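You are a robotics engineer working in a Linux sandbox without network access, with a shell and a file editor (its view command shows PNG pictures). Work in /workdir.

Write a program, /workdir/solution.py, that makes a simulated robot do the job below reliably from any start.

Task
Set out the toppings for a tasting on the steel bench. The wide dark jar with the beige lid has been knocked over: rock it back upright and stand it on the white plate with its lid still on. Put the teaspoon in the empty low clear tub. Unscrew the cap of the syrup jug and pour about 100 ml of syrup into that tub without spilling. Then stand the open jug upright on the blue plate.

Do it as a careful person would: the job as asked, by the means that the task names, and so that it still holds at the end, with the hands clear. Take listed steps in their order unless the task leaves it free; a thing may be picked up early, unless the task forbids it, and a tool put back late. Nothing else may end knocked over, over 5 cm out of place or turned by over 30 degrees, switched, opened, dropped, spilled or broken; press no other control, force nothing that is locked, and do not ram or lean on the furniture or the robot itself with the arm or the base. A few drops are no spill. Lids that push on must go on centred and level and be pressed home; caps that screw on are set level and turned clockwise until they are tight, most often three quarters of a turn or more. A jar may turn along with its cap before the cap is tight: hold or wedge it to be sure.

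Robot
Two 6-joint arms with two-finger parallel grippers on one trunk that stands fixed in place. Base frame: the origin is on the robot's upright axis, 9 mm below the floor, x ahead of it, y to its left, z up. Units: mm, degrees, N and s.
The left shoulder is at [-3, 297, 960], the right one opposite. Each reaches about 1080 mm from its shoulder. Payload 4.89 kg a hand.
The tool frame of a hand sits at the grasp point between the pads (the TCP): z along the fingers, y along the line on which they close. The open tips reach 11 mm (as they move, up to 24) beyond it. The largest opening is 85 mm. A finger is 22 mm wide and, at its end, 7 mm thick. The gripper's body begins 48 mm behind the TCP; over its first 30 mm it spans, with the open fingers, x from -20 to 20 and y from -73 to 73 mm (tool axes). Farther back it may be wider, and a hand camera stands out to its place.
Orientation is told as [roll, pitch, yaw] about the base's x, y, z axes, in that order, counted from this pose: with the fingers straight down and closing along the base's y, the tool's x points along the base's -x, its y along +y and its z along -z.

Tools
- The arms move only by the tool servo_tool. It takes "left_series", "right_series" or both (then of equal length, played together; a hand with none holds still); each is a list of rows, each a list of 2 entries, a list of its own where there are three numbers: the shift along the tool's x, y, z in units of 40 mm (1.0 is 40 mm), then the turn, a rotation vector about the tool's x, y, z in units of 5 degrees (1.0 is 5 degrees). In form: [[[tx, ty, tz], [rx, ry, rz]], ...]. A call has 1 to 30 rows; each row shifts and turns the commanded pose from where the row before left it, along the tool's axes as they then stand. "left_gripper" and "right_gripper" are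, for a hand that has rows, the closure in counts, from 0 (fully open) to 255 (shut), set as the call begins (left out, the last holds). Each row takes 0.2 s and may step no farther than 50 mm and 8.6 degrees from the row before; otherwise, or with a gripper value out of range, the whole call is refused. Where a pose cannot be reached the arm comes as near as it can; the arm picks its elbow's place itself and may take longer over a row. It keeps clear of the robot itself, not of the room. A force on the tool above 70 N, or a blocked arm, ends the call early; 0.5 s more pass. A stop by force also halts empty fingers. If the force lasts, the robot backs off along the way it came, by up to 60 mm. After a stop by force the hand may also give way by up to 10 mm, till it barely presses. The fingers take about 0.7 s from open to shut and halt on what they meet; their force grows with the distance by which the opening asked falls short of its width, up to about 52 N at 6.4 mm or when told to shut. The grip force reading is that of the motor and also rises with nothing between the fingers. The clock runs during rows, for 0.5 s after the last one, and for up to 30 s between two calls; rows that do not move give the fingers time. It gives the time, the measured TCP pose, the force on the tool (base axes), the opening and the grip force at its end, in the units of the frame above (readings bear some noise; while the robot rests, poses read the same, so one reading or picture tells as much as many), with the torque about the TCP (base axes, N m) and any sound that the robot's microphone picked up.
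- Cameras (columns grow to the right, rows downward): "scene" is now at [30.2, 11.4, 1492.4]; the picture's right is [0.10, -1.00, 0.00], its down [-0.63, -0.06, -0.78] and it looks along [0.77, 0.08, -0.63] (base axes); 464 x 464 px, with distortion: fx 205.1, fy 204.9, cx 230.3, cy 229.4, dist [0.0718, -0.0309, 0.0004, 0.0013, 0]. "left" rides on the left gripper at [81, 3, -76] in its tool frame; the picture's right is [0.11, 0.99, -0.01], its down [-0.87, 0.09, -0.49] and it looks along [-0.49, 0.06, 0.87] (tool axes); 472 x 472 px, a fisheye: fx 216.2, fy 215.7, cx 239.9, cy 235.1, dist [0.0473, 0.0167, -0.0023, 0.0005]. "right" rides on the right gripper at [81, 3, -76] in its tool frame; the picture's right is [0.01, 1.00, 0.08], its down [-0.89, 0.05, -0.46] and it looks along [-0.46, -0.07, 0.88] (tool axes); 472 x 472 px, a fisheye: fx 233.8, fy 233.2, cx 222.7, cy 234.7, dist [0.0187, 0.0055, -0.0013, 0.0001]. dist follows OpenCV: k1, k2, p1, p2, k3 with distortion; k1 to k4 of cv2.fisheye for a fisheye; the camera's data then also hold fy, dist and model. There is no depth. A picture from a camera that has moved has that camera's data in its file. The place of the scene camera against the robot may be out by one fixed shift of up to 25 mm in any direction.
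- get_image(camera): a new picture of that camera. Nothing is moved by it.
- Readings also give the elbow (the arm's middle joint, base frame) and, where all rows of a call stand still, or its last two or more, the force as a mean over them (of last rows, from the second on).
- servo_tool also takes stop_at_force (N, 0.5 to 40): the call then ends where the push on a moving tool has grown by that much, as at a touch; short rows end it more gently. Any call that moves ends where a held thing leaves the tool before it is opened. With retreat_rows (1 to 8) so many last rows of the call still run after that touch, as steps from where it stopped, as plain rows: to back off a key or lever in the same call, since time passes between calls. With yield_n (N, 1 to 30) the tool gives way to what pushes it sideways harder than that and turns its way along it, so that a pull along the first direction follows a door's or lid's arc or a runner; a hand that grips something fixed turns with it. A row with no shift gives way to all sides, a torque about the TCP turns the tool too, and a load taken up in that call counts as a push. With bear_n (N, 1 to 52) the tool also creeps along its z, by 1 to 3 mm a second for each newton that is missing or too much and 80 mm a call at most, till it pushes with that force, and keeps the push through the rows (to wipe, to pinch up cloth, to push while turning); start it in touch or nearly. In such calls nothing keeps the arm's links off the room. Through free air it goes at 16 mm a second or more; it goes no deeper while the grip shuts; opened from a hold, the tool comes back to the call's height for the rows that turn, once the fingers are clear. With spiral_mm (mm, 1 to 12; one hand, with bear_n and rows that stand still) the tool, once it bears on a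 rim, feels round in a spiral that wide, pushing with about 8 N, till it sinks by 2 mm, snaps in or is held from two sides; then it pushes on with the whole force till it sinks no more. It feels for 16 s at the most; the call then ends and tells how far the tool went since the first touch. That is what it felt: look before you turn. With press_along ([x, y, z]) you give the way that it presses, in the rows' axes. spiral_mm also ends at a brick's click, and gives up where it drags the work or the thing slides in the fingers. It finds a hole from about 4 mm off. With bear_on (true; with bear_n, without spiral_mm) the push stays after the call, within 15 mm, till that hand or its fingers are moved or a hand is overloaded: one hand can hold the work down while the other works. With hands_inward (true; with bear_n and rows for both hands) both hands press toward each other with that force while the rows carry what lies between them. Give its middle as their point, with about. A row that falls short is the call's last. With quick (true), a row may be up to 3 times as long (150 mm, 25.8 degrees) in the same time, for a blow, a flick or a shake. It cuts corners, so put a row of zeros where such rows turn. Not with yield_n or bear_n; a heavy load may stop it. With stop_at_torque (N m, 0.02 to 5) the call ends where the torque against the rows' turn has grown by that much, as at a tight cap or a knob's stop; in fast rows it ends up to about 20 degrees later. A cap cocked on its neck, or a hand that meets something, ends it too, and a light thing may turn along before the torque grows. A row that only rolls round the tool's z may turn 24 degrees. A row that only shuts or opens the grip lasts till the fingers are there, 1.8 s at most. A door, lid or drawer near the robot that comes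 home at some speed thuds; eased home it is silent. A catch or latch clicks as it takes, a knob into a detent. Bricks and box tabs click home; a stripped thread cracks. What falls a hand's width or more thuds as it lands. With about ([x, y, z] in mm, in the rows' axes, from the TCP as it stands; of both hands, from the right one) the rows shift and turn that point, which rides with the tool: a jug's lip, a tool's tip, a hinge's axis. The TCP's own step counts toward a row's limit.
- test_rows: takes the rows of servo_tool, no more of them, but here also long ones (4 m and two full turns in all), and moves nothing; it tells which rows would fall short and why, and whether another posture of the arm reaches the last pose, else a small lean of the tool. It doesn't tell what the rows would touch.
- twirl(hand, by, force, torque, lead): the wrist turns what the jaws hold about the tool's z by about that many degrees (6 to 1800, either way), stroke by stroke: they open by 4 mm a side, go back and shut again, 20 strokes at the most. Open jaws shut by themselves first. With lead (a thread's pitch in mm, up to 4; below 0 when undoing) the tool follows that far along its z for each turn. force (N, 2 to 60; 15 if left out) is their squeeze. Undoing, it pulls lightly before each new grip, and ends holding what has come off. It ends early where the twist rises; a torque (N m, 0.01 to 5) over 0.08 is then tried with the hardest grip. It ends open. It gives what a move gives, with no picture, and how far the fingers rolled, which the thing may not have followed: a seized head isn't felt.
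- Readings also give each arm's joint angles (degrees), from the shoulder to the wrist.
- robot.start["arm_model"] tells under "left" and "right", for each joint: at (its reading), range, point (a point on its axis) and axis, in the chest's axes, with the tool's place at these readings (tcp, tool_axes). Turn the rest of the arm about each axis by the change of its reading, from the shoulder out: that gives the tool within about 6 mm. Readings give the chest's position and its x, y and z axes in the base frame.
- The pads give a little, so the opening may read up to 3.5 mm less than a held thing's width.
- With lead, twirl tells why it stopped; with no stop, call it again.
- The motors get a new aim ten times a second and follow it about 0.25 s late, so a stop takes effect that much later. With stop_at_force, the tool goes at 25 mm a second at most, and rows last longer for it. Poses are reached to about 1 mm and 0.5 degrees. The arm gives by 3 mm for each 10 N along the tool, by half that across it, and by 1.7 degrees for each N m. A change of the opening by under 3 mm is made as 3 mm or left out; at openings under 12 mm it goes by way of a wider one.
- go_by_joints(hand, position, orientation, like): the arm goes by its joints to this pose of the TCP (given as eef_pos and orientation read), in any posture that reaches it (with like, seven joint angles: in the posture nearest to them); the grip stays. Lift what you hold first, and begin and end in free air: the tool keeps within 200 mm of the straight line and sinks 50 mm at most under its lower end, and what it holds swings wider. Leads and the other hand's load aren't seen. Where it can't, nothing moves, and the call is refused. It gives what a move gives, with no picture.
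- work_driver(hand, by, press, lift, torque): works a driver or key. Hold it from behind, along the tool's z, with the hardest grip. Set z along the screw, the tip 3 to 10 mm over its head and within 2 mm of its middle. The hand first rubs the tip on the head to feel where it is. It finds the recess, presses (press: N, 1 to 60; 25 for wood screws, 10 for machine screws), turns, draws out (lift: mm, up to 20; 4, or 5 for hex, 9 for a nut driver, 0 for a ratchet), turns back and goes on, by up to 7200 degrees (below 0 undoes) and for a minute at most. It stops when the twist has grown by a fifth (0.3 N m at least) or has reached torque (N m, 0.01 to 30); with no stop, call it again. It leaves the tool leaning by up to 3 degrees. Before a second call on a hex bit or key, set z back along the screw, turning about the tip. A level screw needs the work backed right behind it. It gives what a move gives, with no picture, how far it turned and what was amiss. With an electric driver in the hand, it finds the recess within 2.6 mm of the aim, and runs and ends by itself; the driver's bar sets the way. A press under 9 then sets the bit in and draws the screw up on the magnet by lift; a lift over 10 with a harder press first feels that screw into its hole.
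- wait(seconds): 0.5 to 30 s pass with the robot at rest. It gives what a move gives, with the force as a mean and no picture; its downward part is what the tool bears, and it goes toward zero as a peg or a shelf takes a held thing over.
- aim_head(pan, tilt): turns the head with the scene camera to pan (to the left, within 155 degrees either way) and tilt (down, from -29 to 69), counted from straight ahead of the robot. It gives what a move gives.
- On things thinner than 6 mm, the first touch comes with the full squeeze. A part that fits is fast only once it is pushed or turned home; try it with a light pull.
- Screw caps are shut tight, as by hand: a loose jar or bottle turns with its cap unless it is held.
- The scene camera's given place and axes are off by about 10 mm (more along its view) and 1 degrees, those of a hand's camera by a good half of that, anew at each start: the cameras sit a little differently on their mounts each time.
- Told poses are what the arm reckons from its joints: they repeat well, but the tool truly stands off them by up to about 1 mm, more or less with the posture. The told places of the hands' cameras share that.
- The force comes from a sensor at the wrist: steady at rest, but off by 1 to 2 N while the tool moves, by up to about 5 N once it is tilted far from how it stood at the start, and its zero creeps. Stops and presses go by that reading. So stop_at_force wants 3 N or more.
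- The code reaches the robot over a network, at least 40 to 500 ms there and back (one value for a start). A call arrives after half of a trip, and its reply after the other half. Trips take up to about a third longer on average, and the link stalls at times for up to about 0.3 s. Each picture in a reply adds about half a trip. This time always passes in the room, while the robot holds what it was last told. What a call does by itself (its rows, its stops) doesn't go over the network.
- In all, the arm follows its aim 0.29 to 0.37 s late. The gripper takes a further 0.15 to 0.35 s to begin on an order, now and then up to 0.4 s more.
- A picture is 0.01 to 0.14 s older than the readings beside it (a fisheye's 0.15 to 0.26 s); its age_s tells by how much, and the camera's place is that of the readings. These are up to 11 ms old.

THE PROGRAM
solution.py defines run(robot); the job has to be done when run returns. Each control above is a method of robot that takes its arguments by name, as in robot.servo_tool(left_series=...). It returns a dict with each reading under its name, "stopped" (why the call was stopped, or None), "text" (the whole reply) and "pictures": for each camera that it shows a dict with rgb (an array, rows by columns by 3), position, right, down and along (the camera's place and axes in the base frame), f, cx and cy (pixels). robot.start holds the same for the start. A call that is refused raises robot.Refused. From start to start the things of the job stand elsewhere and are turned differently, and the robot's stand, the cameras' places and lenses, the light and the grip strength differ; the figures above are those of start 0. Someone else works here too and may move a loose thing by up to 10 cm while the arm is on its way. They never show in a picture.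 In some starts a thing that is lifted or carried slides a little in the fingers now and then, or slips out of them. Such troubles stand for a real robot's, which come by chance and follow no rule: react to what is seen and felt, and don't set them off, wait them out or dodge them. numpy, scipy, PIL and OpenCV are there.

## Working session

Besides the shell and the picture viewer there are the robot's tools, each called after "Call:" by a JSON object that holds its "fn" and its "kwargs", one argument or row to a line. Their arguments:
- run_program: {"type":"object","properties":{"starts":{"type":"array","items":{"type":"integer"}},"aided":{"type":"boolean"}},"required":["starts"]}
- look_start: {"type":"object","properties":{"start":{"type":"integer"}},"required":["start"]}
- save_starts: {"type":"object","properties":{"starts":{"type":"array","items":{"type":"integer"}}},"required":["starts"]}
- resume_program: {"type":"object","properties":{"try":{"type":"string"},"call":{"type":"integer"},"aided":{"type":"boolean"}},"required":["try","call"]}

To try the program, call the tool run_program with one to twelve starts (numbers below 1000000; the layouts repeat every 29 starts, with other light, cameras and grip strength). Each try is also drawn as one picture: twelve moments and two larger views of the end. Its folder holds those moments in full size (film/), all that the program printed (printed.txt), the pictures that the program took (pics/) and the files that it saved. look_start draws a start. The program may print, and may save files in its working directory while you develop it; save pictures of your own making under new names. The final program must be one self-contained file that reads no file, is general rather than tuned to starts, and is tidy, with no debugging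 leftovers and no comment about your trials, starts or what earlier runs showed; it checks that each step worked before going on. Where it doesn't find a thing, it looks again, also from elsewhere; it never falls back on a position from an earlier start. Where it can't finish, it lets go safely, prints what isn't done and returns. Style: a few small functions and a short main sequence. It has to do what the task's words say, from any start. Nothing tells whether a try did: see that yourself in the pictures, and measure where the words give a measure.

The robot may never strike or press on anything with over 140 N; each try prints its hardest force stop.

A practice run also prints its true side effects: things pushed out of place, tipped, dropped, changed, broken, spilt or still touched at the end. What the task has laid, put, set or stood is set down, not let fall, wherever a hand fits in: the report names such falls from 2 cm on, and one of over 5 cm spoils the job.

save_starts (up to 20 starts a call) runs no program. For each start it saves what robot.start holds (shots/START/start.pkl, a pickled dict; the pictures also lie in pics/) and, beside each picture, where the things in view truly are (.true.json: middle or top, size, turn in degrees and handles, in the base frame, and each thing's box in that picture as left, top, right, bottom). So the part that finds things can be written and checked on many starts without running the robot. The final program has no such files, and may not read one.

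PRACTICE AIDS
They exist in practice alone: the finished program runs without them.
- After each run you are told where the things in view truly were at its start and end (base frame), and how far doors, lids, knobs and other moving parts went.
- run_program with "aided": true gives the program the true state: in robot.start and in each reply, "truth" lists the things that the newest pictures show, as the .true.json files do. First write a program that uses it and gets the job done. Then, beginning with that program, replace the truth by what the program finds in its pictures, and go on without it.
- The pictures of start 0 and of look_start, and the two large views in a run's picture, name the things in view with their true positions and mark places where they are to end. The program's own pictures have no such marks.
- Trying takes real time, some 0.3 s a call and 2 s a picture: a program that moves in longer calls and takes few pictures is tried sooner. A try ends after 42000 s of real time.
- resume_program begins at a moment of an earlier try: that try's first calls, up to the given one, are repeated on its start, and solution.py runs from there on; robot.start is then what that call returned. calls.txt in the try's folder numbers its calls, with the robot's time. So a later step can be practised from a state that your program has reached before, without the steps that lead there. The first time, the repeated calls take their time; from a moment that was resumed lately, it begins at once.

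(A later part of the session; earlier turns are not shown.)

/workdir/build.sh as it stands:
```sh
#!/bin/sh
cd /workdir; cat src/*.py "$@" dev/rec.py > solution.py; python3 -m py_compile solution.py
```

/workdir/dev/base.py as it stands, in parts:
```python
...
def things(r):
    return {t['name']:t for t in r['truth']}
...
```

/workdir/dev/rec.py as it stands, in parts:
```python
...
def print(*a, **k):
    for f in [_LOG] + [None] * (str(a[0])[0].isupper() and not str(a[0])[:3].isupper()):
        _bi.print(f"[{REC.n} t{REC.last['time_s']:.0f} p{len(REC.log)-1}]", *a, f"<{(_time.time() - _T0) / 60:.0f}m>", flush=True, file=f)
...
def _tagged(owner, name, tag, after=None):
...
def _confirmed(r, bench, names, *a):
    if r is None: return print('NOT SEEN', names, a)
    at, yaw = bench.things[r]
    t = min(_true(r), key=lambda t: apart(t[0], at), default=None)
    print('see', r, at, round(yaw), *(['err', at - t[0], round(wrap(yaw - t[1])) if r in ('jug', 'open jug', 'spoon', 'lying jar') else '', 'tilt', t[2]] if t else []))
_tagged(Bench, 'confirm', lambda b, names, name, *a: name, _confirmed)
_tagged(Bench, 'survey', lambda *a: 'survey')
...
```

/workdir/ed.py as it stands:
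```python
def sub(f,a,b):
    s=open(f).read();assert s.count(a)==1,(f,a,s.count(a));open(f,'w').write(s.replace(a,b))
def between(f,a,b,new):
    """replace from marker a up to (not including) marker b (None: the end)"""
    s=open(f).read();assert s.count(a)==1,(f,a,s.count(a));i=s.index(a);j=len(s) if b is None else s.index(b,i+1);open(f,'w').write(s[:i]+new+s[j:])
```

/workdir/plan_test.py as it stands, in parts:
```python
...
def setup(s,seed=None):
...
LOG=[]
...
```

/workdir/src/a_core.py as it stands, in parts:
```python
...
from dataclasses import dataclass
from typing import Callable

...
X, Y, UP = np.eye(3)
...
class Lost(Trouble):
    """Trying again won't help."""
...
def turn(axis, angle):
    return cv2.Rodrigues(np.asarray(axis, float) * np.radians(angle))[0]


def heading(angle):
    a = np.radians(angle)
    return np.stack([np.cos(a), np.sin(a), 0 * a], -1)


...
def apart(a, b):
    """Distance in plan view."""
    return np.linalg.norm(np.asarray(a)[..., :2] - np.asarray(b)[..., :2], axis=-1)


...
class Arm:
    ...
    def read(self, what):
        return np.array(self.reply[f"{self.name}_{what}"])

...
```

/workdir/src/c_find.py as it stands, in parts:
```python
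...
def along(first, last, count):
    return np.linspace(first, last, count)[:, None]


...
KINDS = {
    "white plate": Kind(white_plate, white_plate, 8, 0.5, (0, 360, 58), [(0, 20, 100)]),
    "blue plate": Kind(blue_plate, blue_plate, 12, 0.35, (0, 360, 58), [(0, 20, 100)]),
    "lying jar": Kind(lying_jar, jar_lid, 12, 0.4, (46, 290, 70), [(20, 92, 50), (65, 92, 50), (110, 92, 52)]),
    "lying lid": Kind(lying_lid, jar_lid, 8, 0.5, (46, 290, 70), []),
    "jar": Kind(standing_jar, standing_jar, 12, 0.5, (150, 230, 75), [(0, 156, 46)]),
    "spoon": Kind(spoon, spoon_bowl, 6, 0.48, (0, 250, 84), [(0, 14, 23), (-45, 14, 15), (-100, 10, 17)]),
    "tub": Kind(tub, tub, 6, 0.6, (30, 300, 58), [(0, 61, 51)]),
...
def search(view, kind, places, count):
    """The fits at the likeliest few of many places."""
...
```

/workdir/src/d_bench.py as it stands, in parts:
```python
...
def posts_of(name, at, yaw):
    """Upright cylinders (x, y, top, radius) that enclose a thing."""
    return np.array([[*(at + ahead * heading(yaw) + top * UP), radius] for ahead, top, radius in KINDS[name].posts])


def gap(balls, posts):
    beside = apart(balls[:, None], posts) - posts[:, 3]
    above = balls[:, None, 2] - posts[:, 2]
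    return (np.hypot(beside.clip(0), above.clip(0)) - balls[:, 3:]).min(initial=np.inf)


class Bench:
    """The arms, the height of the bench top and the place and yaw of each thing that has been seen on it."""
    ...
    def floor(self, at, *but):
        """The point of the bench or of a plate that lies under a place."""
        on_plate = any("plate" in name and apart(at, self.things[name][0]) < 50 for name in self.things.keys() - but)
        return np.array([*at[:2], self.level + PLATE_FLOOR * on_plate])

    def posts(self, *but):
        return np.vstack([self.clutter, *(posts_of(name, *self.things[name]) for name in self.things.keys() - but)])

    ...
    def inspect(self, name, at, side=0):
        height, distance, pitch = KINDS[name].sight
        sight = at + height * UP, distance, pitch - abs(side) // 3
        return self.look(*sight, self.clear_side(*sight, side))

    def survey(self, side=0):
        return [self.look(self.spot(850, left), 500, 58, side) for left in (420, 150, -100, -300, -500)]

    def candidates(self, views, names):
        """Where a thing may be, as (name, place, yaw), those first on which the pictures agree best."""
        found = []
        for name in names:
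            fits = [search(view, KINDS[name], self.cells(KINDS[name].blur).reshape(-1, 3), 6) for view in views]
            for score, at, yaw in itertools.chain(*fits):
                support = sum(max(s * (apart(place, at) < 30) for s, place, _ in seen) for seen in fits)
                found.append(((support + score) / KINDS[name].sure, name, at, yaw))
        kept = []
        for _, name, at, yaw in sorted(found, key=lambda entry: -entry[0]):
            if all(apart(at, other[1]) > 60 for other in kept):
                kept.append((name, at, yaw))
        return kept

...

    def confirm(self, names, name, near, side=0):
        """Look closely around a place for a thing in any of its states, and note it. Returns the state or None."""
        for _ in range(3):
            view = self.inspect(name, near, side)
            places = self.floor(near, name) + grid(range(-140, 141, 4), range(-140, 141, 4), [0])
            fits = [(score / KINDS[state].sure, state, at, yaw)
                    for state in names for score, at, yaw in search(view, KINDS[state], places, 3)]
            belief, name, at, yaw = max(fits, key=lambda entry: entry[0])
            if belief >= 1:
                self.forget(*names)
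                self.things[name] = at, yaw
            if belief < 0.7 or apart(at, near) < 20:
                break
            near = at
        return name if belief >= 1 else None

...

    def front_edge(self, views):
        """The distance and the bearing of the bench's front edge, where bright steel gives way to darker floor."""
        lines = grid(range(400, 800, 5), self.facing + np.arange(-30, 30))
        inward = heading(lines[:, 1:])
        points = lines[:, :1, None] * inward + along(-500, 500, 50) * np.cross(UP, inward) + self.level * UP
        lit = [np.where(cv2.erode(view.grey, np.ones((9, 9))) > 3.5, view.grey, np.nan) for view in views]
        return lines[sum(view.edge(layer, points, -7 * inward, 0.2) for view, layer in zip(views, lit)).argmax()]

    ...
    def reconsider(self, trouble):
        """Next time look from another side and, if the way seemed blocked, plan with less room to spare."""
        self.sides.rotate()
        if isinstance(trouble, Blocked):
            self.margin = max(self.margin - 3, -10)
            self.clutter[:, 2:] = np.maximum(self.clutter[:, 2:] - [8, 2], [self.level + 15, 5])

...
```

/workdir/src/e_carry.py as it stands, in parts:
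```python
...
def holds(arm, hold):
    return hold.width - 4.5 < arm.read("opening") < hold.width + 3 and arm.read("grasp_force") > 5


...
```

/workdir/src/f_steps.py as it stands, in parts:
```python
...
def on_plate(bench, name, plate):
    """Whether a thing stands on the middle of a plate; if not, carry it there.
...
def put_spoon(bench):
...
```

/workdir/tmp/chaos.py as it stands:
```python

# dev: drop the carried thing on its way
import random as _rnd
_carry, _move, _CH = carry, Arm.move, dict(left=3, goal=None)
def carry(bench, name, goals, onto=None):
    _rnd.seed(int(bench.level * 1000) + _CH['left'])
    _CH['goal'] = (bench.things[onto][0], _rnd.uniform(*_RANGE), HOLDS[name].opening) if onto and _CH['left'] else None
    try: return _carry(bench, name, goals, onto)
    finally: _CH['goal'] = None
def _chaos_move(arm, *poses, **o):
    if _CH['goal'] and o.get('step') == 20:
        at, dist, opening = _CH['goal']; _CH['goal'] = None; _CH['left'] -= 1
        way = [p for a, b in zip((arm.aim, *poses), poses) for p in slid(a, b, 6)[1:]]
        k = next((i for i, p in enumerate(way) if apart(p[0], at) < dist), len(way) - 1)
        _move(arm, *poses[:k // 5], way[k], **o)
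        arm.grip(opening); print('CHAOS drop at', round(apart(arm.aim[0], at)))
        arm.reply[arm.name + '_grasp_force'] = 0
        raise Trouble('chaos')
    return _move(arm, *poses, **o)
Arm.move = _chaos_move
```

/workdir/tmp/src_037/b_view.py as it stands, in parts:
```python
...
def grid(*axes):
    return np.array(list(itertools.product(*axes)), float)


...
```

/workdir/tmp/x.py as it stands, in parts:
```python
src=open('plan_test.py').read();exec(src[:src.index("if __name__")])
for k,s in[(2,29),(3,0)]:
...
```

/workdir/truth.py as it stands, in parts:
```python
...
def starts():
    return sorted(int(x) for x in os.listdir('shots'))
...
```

View /workdir/tmp/m.png

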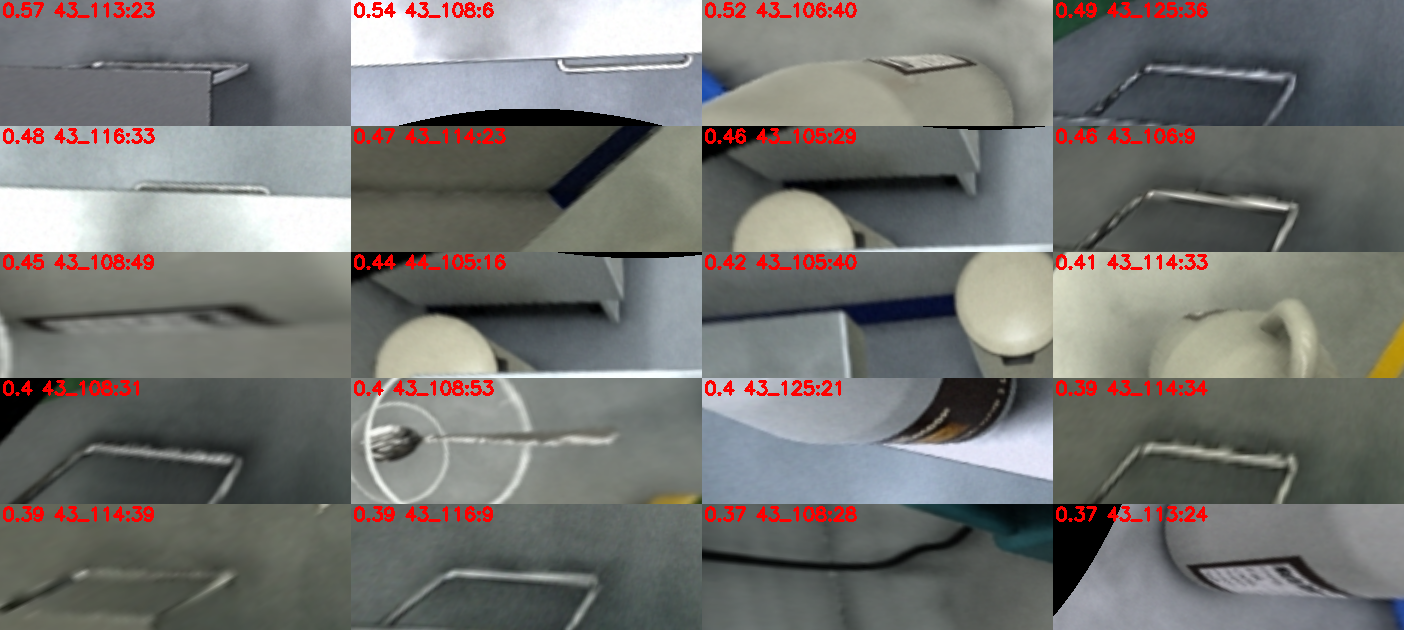

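```bash
cd /workdir && python3 - <<'EOF'
from ed import *
between('src/d_bench.py',"    def confirm(","    def front_edge",'''    def examine(self, names, name, near, side=0):
        """Look closely around a place for a thing in any of its states. Returns (belief, state, place, yaw)."""
        for _ in range(3):
            view = self.inspect(name, near, side)
            places = self.floor(near, name) + grid(range(-140, 141, 4), range(-140, 141, 4), [0])
            fits = [(score / KINDS[state].sure, state, at, yaw)
                    for state in names for score, at, yaw in search(view, KINDS[state], places, 3)]
            belief, name, at, yaw = max(fits, key=itemgetter(0))
            if belief < 0.7 or apart(at, near) < 20:
                break
            near = at
        return belief, name, at, yaw

    def forget(self, *names):
        self.things = {name: thing for name, thing in self.things.items() if name not in names}

    def note(self, names, sightings):
        """Keep the first sighting that is sure, or else the best that is nearly so. Returns its state or None."""
        best = 0.8, None
        for sighting in sightings:
            best = max(best, sighting, key=itemgetter(0))
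            if best[0] >= 1:
                break
        if best[1]:
            self.forget(*names)
            self.things[best[1]] = best[2:]
        return best[1]

    def hunt(self, names, views):
        """Look closely at what a survey shows; failing that, survey again from either side."""
        surveys = itertools.chain([views], map(self.survey, (-25, 25)))
        leads = (lead for views in surveys for lead in self.candidates(views, names)[:3])
        if state := self.note(names, (self.examine(names, name, at) for name, at, _ in leads)):
            return state
        raise Lost(f"the {names[0]} is nowhere to be seen")

    def locate(self, *names):
        """Find a thing afresh, first where it was and then anywhere. Returns the state that it is in."""
        sightings = (self.examine(names, name, self.things[name][0], side)
                     for name in self.things.keys() & names for side in self.sides)
        return self.note(names, sightings) or self.hunt(names, self.survey())

''')
sub('src/a_core.py',"from typing","from operator import itemgetter\nfrom typing")
sub('src/e_carry.py',"key=lambda entry: entry[0])","key=itemgetter(0))")
sub('src/d_bench.py',"sorted(found, key=lambda entry: -entry[0])","sorted(found, key=itemgetter(0), reverse=True)")
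sub('src/c_find.py',"6, 0.48, (0, 250, 84)","6, 0.56, (0, 250, 84)")
sub('dev/rec.py',"_tagged(Bench, 'confirm', lambda b, names, name, *a: name, _confirmed)","_tagged(Bench, 'examine', lambda b, names, name, *a: name, _confirmed)")
sub('dev/rec.py',"""    if r is None: return print('NOT SEEN', names, a)
    at, yaw = bench.things[r]
""","""    belief, r, at, yaw = r
""")
sub('dev/rec.py',"print('see', r, at,","print('see' if belief >= 1 else 'WEAK', r, '%.2f' % belief, at,")
EOF
time python3 plan_test.py "[0,1,2]" | tail -8; cat > spb.py <<'EOF'
__name__='x'
exec(open('plan_test.py').read())
rng=np.random.default_rng(0);out=[]
for s in TR.starts()[:24]:
  for k in range(4):
    b=setup(s)
    if b is None: continue
    c=b.things['tub'][0]
    while True:
        yaw=rng.uniform(0,360);at=c+rng.uniform(55,125)*heading(rng.uniform(0,360))+47*heading(yaw)
        P=posts_of('spoon',at,yaw);P[:,2]=b.level
        if apart(at-along(-10,112,12)*heading(yaw),c).min()>50 and gap(P,b.posts('spoon','tub'))>0: break
    b.things['spoon']=at,yaw;t=time.time();LOG.clear();n=0
    for j in range(12):
        try:
            if put_spoon(b):break
        except Trouble as e: b.reconsider(e);n+=isinstance(e,Blocked)
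    else: n=99
    out.append(n)
    if n>3: print(s,(turn(UP,-yaw)@(c-at+47*heading(yaw))).round(),n,round(time.time()-t),LOG)
print(Counter(out))
EOF
time python3 spb.py
```

```text
0 32 2s rock(l p50 d193) jar>whi(l p70 h34 d400) spoon>tub(r p90 h75 d512) jug>(l p90 h14 d96) unscrew pour(l az-101 p100 d123) open jug>blu(r p65 h34 d293) 
0 33 1s rock(l p50 d193) jar>whi(l p70 h34 d261) spoon>tub(r p71 h75 d228) jug>(l p90 h14 d107) unscrew pour(r az-91 p100 d123) open jug>blu(l p45 h34 d271) 
0 34 2s rock(l p50 d43) jar>whi(l p70 h34 d155) spoon>tub(r p90 h75 d192) jug>(r p65 h14 d128) unscrew pour(r az-71 p100 d123) open jug>blu(r p65 h34 d365) 
0 35 4s jug>(l p65 h14 d136) rock(l p50 d93) jar>whi(l p50 h34 d283) spoon>tub(r p90 h75 d219) jug>(r p90 h14 d28) unscrew pour(r az-87 p100 d125) open jug>blu(r p30 h34 d298) 
0 37 4s jug>(r p90 h106 d136) rock(l p50 d193) jar>whi(l p70 h34 d383) spoon>tub(r p75 h75 d153) jug>(r p90 h14 d53) unscrew pour(r az-39 p100 d123) open jug>blu(r p65 h34 d261) 
0 39 2s rock(l p50 d193) jar>whi(l p90 h34 d443) spoon>tub(r p90 h75 d179) jug>(r p90 h14 d91) unscrew pour(r az-33 p88 d120) open jug>blu(l p65 h34 d284) 
0 40 8s jug>(l p90 h14 d127) rock(l p50 d93) jar>whi(l p70 h34 d313) spoon>tub(r p90 h75 d242) jug>(r p90 h75 d418) unscrew pour(r az68 p100 d121) open jug>blu(r p45 h34 d292) 
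1 of 96
5 [-18.  60.   0.] 5 7 ['spoon>tub(r p71 h75 d89)']
13 [-17. -53.   0.] 99 16 []
15 [-17.  58.   0.] 5 17 ['spoon>tub(r p64 h75 d78)']
19 [-26.  56.   0.] 5 71 ['spoon>tub(r p68 h75 d82)']
25 [ -8. -55.   0.] 4 24 ['spoon>tub(r p60 h75 d70)']
Counter({0: 89, 5: 3, 2: 2, 99: 1, 4: 1})
real	4m33.848s
user	4m33.514s
sys	0m0.154s

real	3m39.514s
user	3m38.655s
sys	0m0.095s
```

```bash
cd /workdir && python3 - <<'EOF'
from ed import *
sub('src/e_carry.py','hold.width - 4.5 < arm.read("opening") < hold.width + 3 and','abs(arm.read("opening") - hold.width) < 5 and')
sub('dev/rec.py',"(str(a[0])[0].isupper() and not str(a[0])[:3].isupper())","str(a[0]).startswith(('The', 'Stopping'))")
EOF
cat > tmp/chaos_jar.py <<'EOF'
_RANGE = 55, 150
def capped_on_plate(bench):
    if not _CH.get('jug'): _CH.update(jug=1, left=2)
    bench.locate("blue plate"); bench.locate("jug")
    return on_plate(bench, "jug", "blue plate")
_CH['left'] = 2
STEPS = {k: v for k, v in STEPS.items() if v in (Bench.take_stock, stand_jar)}
STEPS['jug'] = capped_on_plate
EOF
./build.sh tmp/chaos.py tmp/chaos_jar.py; python3 -c "import solution"
```

```text
(no output)
```

Call:
{"fn": "run_program", "kwargs": {
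  "starts": [0,1,3,4,8,9,12,19],
  "aided": true
}}

```text
start 0: the program ran to its end; ended at 859 s after 321 calls; force stops 0; side effects: none; picture: runs/045_start0/film.png
truly, at the start (base frame, mm): hazelnut spread jar middle [774.0, 168.0, 904.0], turned 95.0 degrees; side plate middle [765.0, 332.0, 869.0], turned -107.0 degrees; maple syrup jug middle [760.0, -9.0, 961.0], turned -146.0 degrees; portion tub middle [716.0, -272.0, 889.0], turned 53.0 degrees; side plate middle [1022.0, 15.0, 869.0], turned -164.0 degrees; teaspoon middle [948.0, -385.0, 866.0], turned 100.0 degrees
truly, at the end (base frame, mm): hazelnut spread jar middle [770.0, 331.0, 942.0], turned 82.0 degrees; side plate middle [767.0, 328.0, 869.0], turned -123.0 degrees; maple syrup jug middle [836.0, -2.0, 961.0], turned -158.0 degrees; portion tub middle [716.0, -272.0, 889.0], turned 53.0 degrees; side plate middle [1061.0, 17.0, 869.0], turned -164.0 degrees; teaspoon middle [948.0, -385.0, 866.0], turned 100.0 degrees
truly, parts that move: sample drawer slides from 0 (shut) to 360 (open) mm: 0 at the start, 0 to 0 on the way, 0 at the end; shop scale tare button slides from 0 (shut) to 2 (open) mm: -0 at the start, -0 to -0 on the way, -0 at the end; sealer time dial turns from 0 (shut) to 180 (open) degrees: 0 at the start, 0 to 0 on the way, 0 at the end; sealer arm turns from 0 (shut) to 20 (open) degrees: -0 at the start, -0 to -0 on the way, -0 at the end; ticket drawer slides from 0 (shut) to 360 (open) mm: 0 at the start, 0 to 0 on the way, 0 at the end
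[320 t824 p68] Stopping, as it failed too often. Not done: jug. <34m>

start 1: the program ran to its end; ended at 391 s after 180 calls; force stops 0; side effects: none; picture: runs/045_start1/film.png
truly, at the start (base frame, mm): hazelnut spread jar middle [879.0, 170.0, 901.0], turned 78.0 degrees; side plate middle [815.0, 454.0, 865.0], turned -91.0 degrees; maple syrup jug middle [833.0, -11.0, 958.0], turned 165.0 degrees; portion tub middle [741.0, -433.0, 886.0], turned -108.0 degrees; side plate middle [1009.0, -75.0, 865.0], turned 2.0 degrees; teaspoon middle [945.0, -224.0, 862.0], turned 17.0 degrees; jug cap middle [836.0, -12.0, 1053.0], turned 165.0 degrees
truly, at the end (base frame, mm): hazelnut spread jar middle [834.0, 423.0, 942.0], turned 142.0 degrees; side plate middle [815.0, 454.0, 865.0], turned -91.0 degrees; maple syrup jug middle [988.0, -68.0, 964.0], turned 161.0 degrees; portion tub middle [741.0, -433.0, 886.0], turned -108.0 degrees; side plate middle [1010.0, -75.0, 865.0], turned 2.0 degrees; teaspoon middle [945.0, -224.0, 862.0], turned 17.0 degrees
truly, parts that move: sample drawer slides from 0 (shut) to 360 (open) mm: 0 at the start, 0 to 0 on the way, 0 at the end; shop scale tare button slides from 0 (shut) to 2 (open) mm: -0 at the start, -0 to -0 on the way, -0 at the end; ticket drawer slides from 0 (shut) to 360 (open) mm: 0 at the start, 0 to 0 on the way, 0 at the end; sealer time dial turns from 0 (shut) to 180 (open) degrees: 0 at the start, 0 to 0 on the way, 0 at the end; sealer arm turns from 0 (shut) to 20 (open) degrees: -0 at the start, -0 to -0 on the way, -0 at the end
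[178 t381 p35] The tasting is set out, with about 0 ml of syrup. <12m>

start 3: the program ran to its end; ended at 658 s after 319 calls; force stops 0; side effects: none; picture: runs/045_start3/film.png
truly, at the start (base frame, mm): hazelnut spread jar middle [795.0, 159.0, 888.0], turned 73.0 degrees; side plate middle [677.0, 445.0, 851.0], turned -3.0 degrees; maple syrup jug middle [698.0, 73.0, 944.0], turned -161.0 degrees; portion tub middle [663.0, -164.0, 872.0], turned -44.0 degrees; side plate middle [911.0, -124.0, 851.0], turned -18.0 degrees; teaspoon middle [774.0, -620.0, 849.0], turned -82.0 degrees; jug cap middle [702.0, 74.0, 1039.0], turned -161.0 degrees
truly, at the end (base frame, mm): hazelnut spread jar middle [681.0, 451.0, 925.0], turned -89.0 degrees; side plate middle [681.0, 450.0, 851.0], turned -3.0 degrees; maple syrup jug middle [932.0, -137.0, 950.0], turned -178.0 degrees; portion tub middle [663.0, -164.0, 872.0], turned -44.0 degrees; side plate middle [932.0, -140.0, 851.0], turned -19.0 degrees; teaspoon middle [774.0, -620.0, 849.0], turned -82.0 degrees; jar lid middle [681.0, 451.0, 995.0], turned -89.0 degrees
truly, parts that move: sample drawer slides from 0 (shut) to 360 (open) mm: 0 at the start, 0 to 0 on the way, 0 at the end; sealer arm turns from 0 (shut) to 20 (open) degrees: -0 at the start, -0 to -0 on the way, -0 at the end; sealer time dial turns from 0 (shut) to 180 (open) degrees: 0 at the start, 0 to 0 on the way, 0 at the end; ticket drawer slides from 0 (shut) to 360 (open) mm: 0 at the start, 0 to 0 on the way, 0 at the end; shop scale tare button slides from 0 (shut) to 2 (open) mm: -0 at the start, -0 to -0 on the way, -0 at the end
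[318 t652 p61] The tasting is set out, with about 0 ml of syrup. <23m>

start 4: the program ran to its end; ended at 319 s after 147 calls; force stops 0; side effects: hazelnut was dropped, not set down; picture: runs/045_start4/film.png
truly, at the start (base frame, mm): hazelnut spread jar middle [797.0, 250.0, 896.0], turned 89.0 degrees; side plate middle [751.0, 424.0, 860.0], turned -83.0 degrees; maple syrup jug middle [666.0, -14.0, 953.0], turned -102.0 degrees; portion tub middle [731.0, -226.0, 881.0], turned -45.0 degrees; side plate middle [924.0, 11.0, 860.0], turned 92.0 degrees; teaspoon middle [957.0, -317.0, 858.0], turned 98.0 degrees; jug cap middle [667.0, -10.0, 1049.0], turned -36.0 degrees; jar lid middle [727.0, 251.0, 896.0], turned 89.0 degrees
truly, at the end (base frame, mm): hazelnut spread jar middle [921.0, 311.0, 897.0], turned 52.0 degrees; side plate middle [744.0, 428.0, 860.0], turned -82.0 degrees; maple syrup jug middle [666.0, -14.0, 953.0], turned -102.0 degrees; portion tub middle [731.0, -226.0, 881.0], turned -45.0 degrees; side plate middle [924.0, 11.0, 860.0], turned 92.0 degrees; teaspoon middle [957.0, -317.0, 858.0], turned 98.0 degrees
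truly, parts that move: sample drawer slides from 0 (shut) to 360 (open) mm: 0 at the start, 0 to 0 on the way, 0 at the end; shop scale tare button slides from 0 (shut) to 2 (open) mm: -0 at the start, -0 to -0 on the way, -0 at the end; sealer time dial turns from 0 (shut) to 180 (open) degrees: 0 at the start, 0 to 0 on the way, 0 at the end; sealer arm turns from 0 (shut) to 20 (open) degrees: -0 at the start, -0 to -0 on the way, -0 at the end; ticket drawer slides from 0 (shut) to 360 (open) mm: 0 at the start, 0 to 0 on the way, 0 at the end
[146 t313 p38] Stopping, as it failed too often. Not done: standing the jar on the white plate; jug. <9m>

start 8: the program ran to its end; ended at 509 s after 275 calls; force stops 0; side effects: none; picture: runs/045_start8/film.png
truly, at the start (base frame, mm): hazelnut spread jar middle [769.0, 10.0, 896.0], turned 92.0 degrees; side plate middle [632.0, 320.0, 860.0], turned 177.0 degrees; maple syrup jug middle [638.0, -54.0, 953.0], turned 134.0 degrees; portion tub middle [847.0, -393.0, 881.0], turned -80.0 degrees; side plate middle [904.0, -150.0, 860.0], turned 98.0 degrees; teaspoon middle [966.0, -382.0, 858.0], turned -55.0 degrees; jug cap middle [641.0, -57.0, 1049.0], turned -158.0 degrees
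truly, at the end (base frame, mm): hazelnut spread jar middle [635.0, 315.0, 934.0], turned 75.0 degrees; side plate middle [633.0, 315.0, 860.0], turned 177.0 degrees; maple syrup jug middle [879.0, -156.0, 966.0], turned 137.0 degrees; portion tub middle [847.0, -393.0, 881.0], turned -80.0 degrees; side plate middle [921.0, -149.0, 860.0], turned 95.0 degrees; teaspoon middle [966.0, -382.0, 858.0], turned -55.0 degrees; jar lid middle [635.0, 315.0, 1004.0], turned 75.0 degrees
truly, parts that move: shop scale tare button slides from 0 (shut) to 2 (open) mm: -0 at the start, -0 to -0 on the way, -0 at the end; sample drawer slides from 0 (shut) to 360 (open) mm: 0 at the start, 0 to 0 on the way, 0 at the end; ticket drawer slides from 0 (shut) to 360 (open) mm: 0 at the start, 0 to 0 on the way, 0 at the end; sealer time dial turns from 0 (shut) to 180 (open) degrees: 0 at the start, 0 to 0 on the way, 0 at the end; sealer arm turns from 0 (shut) to 20 (open) degrees: -0 at the start, -0 to -0 on the way, -0 at the end; print key slides from 0 (shut) to 2 (open) mm: -0 at the start, -0 to -0 on the way, -0 at the end
[274 t502 p52] The tasting is set out, with about 0 ml of syrup. <18m>

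start 9: the program ran to its end; ended at 501 s after 286 calls; force stops 0; side effects: none; picture: runs/045_start9/film.png
truly, at the start (base frame, mm): hazelnut spread jar middle [796.0, 101.0, 887.0], turned 82.0 degrees; side plate middle [796.0, 406.0, 851.0], turned -158.0 degrees; maple syrup jug middle [663.0, -80.0, 944.0], turned -59.0 degrees; portion tub middle [655.0, -258.0, 871.0], turned 39.0 degrees; side plate middle [965.0, -184.0, 851.0], turned -120.0 degrees; teaspoon middle [752.0, -466.0, 848.0], turned 164.0 degrees; jug cap middle [661.0, -77.0, 1040.0], turned 26.0 degrees
truly, at the end (base frame, mm): hazelnut spread jar middle [790.0, 414.0, 925.0], turned 92.0 degrees; side plate middle [787.0, 413.0, 851.0], turned -163.0 degrees; maple syrup jug middle [961.0, -174.0, 950.0], turned -55.0 degrees; portion tub middle [655.0, -258.0, 871.0], turned 39.0 degrees; side plate middle [964.0, -167.0, 851.0], turned -116.0 degrees; teaspoon middle [752.0, -466.0, 848.0], turned 164.0 degrees
truly, parts that move: sample drawer slides from 0 (shut) to 360 (open) mm: 0 at the start, 0 to 0 on the way, 0 at the end; ticket drawer slides from 0 (shut) to 360 (open) mm: 0 at the start, 0 to 0 on the way, 0 at the end; sealer time dial turns from 0 (shut) to 180 (open) degrees: 0 at the start, 0 to 0 on the way, 0 at the end; sealer arm turns from 0 (shut) to 20 (open) degrees: -0 at the start, -0 to -0 on the way, -0 at the end; shop scale tare button slides from 0 (shut) to 2 (open) mm: -0 at the start, -0 to -0 on the way, -0 at the end
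[284 t492 p54] The tasting is set out, with about 0 ml of syrup. <16m>

start 12: the program crashed; ended at 752 s after 461 calls; force stops 0; side effects: roll plate was pushed out of place; picture: runs/045_start12/film.png
truly, at the start (base frame, mm): hazelnut spread jar middle [865.0, 169.0, 892.0], turned 84.0 degrees; side plate middle [821.0, 312.0, 857.0], turned 17.0 degrees; maple syrup jug middle [698.0, -120.0, 949.0], turned -135.0 degrees; portion tub middle [747.0, -425.0, 877.0], turned 167.0 degrees; side plate middle [1014.0, -201.0, 857.0], turned 113.0 degrees; teaspoon middle [909.0, -380.0, 854.0], turned -5.0 degrees; jug cap middle [701.0, -117.0, 1045.0], turned -120.0 degrees
truly, at the end (base frame, mm): hazelnut spread jar middle [817.0, 320.0, 931.0], turned 50.0 degrees; side plate middle [815.0, 318.0, 857.0], turned 14.0 degrees; maple syrup jug middle [969.0, -194.0, 959.0], turned -131.0 degrees; portion tub middle [747.0, -425.0, 877.0], turned 167.0 degrees; side plate middle [1046.0, -203.0, 869.0], turned 116.0 degrees; teaspoon middle [909.0, -380.0, 854.0], turned -5.0 degrees; jug cap middle [971.0, -189.0, 1055.0], turned -115.0 degrees; freshly packed roll bag middle [1279.0, -260.0, 901.0], turned -84.0 degrees; sealer arm middle [1118.0, -560.0, 997.0], turned to -0.0 degrees (shut 0.0, open 20.0); bag sealer plug middle [1331.0, -423.0, 1017.0], turned -96.0 degrees; label roll middle [1155.0, 118.0, 883.0], turned 84.0 degrees; bag sealer middle [1058.0, -525.0, 899.0], turned -96.0 degrees
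truly, parts that move: sample drawer slides from 0 (shut) to 360 (open) mm: 0 at the start, 0 to 0 on the way, 0 at the end; sealer time dial turns from 0 (shut) to 180 (open) degrees: 0 at the start, 0 to 0 on the way, 0 at the end; sealer arm turns from 0 (shut) to 20 (open) degrees: -0 at the start, -0 to -0 on the way, -0 at the end; shop scale tare button slides from 0 (shut) to 2 (open) mm: -0 at the start, -0 to -0 on the way, -0 at the end; ticket drawer slides from 0 (shut) to 360 (open) mm: 0 at the start, 0 to 0 on the way, 0 at the end
File "solution.py", line 151, in send
    self.reply = self.robot.servo_tool(**{f"{self.name}_series": rows}, **options)
                 ~~~~~~~~~~~~~~~~~~~~~^^^^^^^^^^^^^^^^^^^^^^^^^^^^^^^^^^^^^^^^^^^^
  File "solution.py", line 1393, in g
    assert s.n < 460, 'dev limit'
           ^^^^^^^^^
AssertionError: dev limit

During handling of the above exception, another exception occurred:

Traceback (most recent call last):
  File "solution.py", line 1453, in run
    try: _run(REC)
         ~~~~^^^^^
  File "solution.py", line 1337, in run
    persist(STEPS[undone[0]], bench)
    ~~~~~~~^^^^^^^^^^^^^^^^^^^^^^^^^
  File "solution.py", line 1411, in g
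    try: r = f(*a, **k)
             ~^^^^^^^^^
  File "solution.py", line 1323, in persist
    if step(bench):
       ~~~~^^^^^^^
  File "solution.py", line 1370, in capped_on_plate
    return on_plate(bench, "jug", "blue plate")
  File "solution.py", line 989, in on_plate
    bring(bench, name, [upright(bench.floor(centre), yaw + turned) for turned in fanned(15)], onto=plate)
    ~~~~~^^^^^^^^^^^^^^^^^^^^^^^^^^^^^^^^^^^^^^^^^^^^^^^^^^^^^^^^^^^^^^^^^^^^^^^^^^^^^^^^^^^^^^^^^^^^^^^^
  File "solution.py", line 946, in bring
    return carry(bench, name, goals, onto)
  File "solution.py", line 1353, in carry
    try: return _carry(bench, name, goals, onto)
                ~~~~~~^^^^^^^^^^^^^^^^^^^^^^^^^^
  File "solution.py", line 919, in carry
    with handling(bench, arm, hold):
         ~~~~~~~~^^^^^^^^^^^^^^^^^^
  File "solution.py", line 879, in handling
    arm.grip(hold.opening)
    ~~~~~~~~^^^^^^^^^^^^^^
  File "solution.py", line 193, in grip
    self.send([STILL], **{f"{self.name}_gripper": int(round(255 - 3 * opening))})
    ~~~~~~~~~^^^^^^^^^^^^^^^^^^^^^^^^^^^^^^^^^^^^^^^^^^^^^^^^^^^^^^^^^^^^^^^^^^^^
  File "solution.py", line 151, in send
    self.reply = self.robot.servo_tool(**{f"{self.name}_series": rows}, **options)
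                 ~~~~~~~~~~~~~~~~~~~~~^^^^^^^^^^^^^^^^^^^^^^^^^^^^^^^^^^^^^^^^^^^^
  File "solution.py", line 1393, in g
    assert s.n < 460, 'dev limit'
           ^^^^^^^^^
AssertionError: dev limit

start 19: the program ran to its end; ended at 716 s after 366 calls; force stops 0; side effects: none; picture: runs/045_start19/film.png
truly, at the start (base frame, mm): hazelnut spread jar middle [774.0, -385.0, 896.0], turned 38.0 degrees; side plate middle [937.0, -172.0, 860.0], turned 32.0 degrees; maple syrup jug middle [611.0, -420.0, 952.0], turned -91.0 degrees; portion tub middle [272.0, -854.0, 880.0], turned -70.0 degrees; side plate middle [714.0, -776.0, 860.0], turned 135.0 degrees; teaspoon middle [416.0, -892.0, 857.0], turned 42.0 degrees; jug cap middle [611.0, -416.0, 1049.0], turned -22.0 degrees
truly, at the end (base frame, mm): hazelnut spread jar middle [968.0, -134.0, 934.0], turned -16.0 degrees; side plate middle [944.0, -145.0, 860.0], turned 34.0 degrees; maple syrup jug middle [718.0, -780.0, 959.0], turned -93.0 degrees; portion tub middle [272.0, -854.0, 880.0], turned -70.0 degrees; side plate middle [716.0, -780.0, 860.0], turned 135.0 degrees; teaspoon middle [416.0, -892.0, 857.0], turned 42.0 degrees
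truly, parts that move: sample drawer slides from 0 (shut) to 360 (open) mm: 0 at the start, 0 to 0 on the way, 0 at the end; ticket drawer slides from 0 (shut) to 360 (open) mm: 0 at the start, 0 to 0 on the way, 0 at the end; shop scale tare button slides from 0 (shut) to 2 (open) mm: -0 at the start, -0 to -0 on the way, -0 at the end; sealer time dial turns from 0 (shut) to 180 (open) degrees: 0 at the start, 0 to 0 on the way, 0 at the end; sealer arm turns from 0 (shut) to 20 (open) degrees: -0 at the start, -0 to -0 on the way, -0 at the end; print key slides from 0 (shut) to 2 (open) mm: -0 at the start, -0 to -0 on the way, -0 at the end; sweets key slides from 0 (shut) to 2 (open) mm: -0 at the start, -0 to -0 on the way, -0 at the end; pastry key slides from 0 (shut) to 2 (open) mm: -0 at the start, -0 to -0 on the way, -0 at the end
[365 t712 p72] The tasting is set out, with about 0 ml of syrup. <26m>
```

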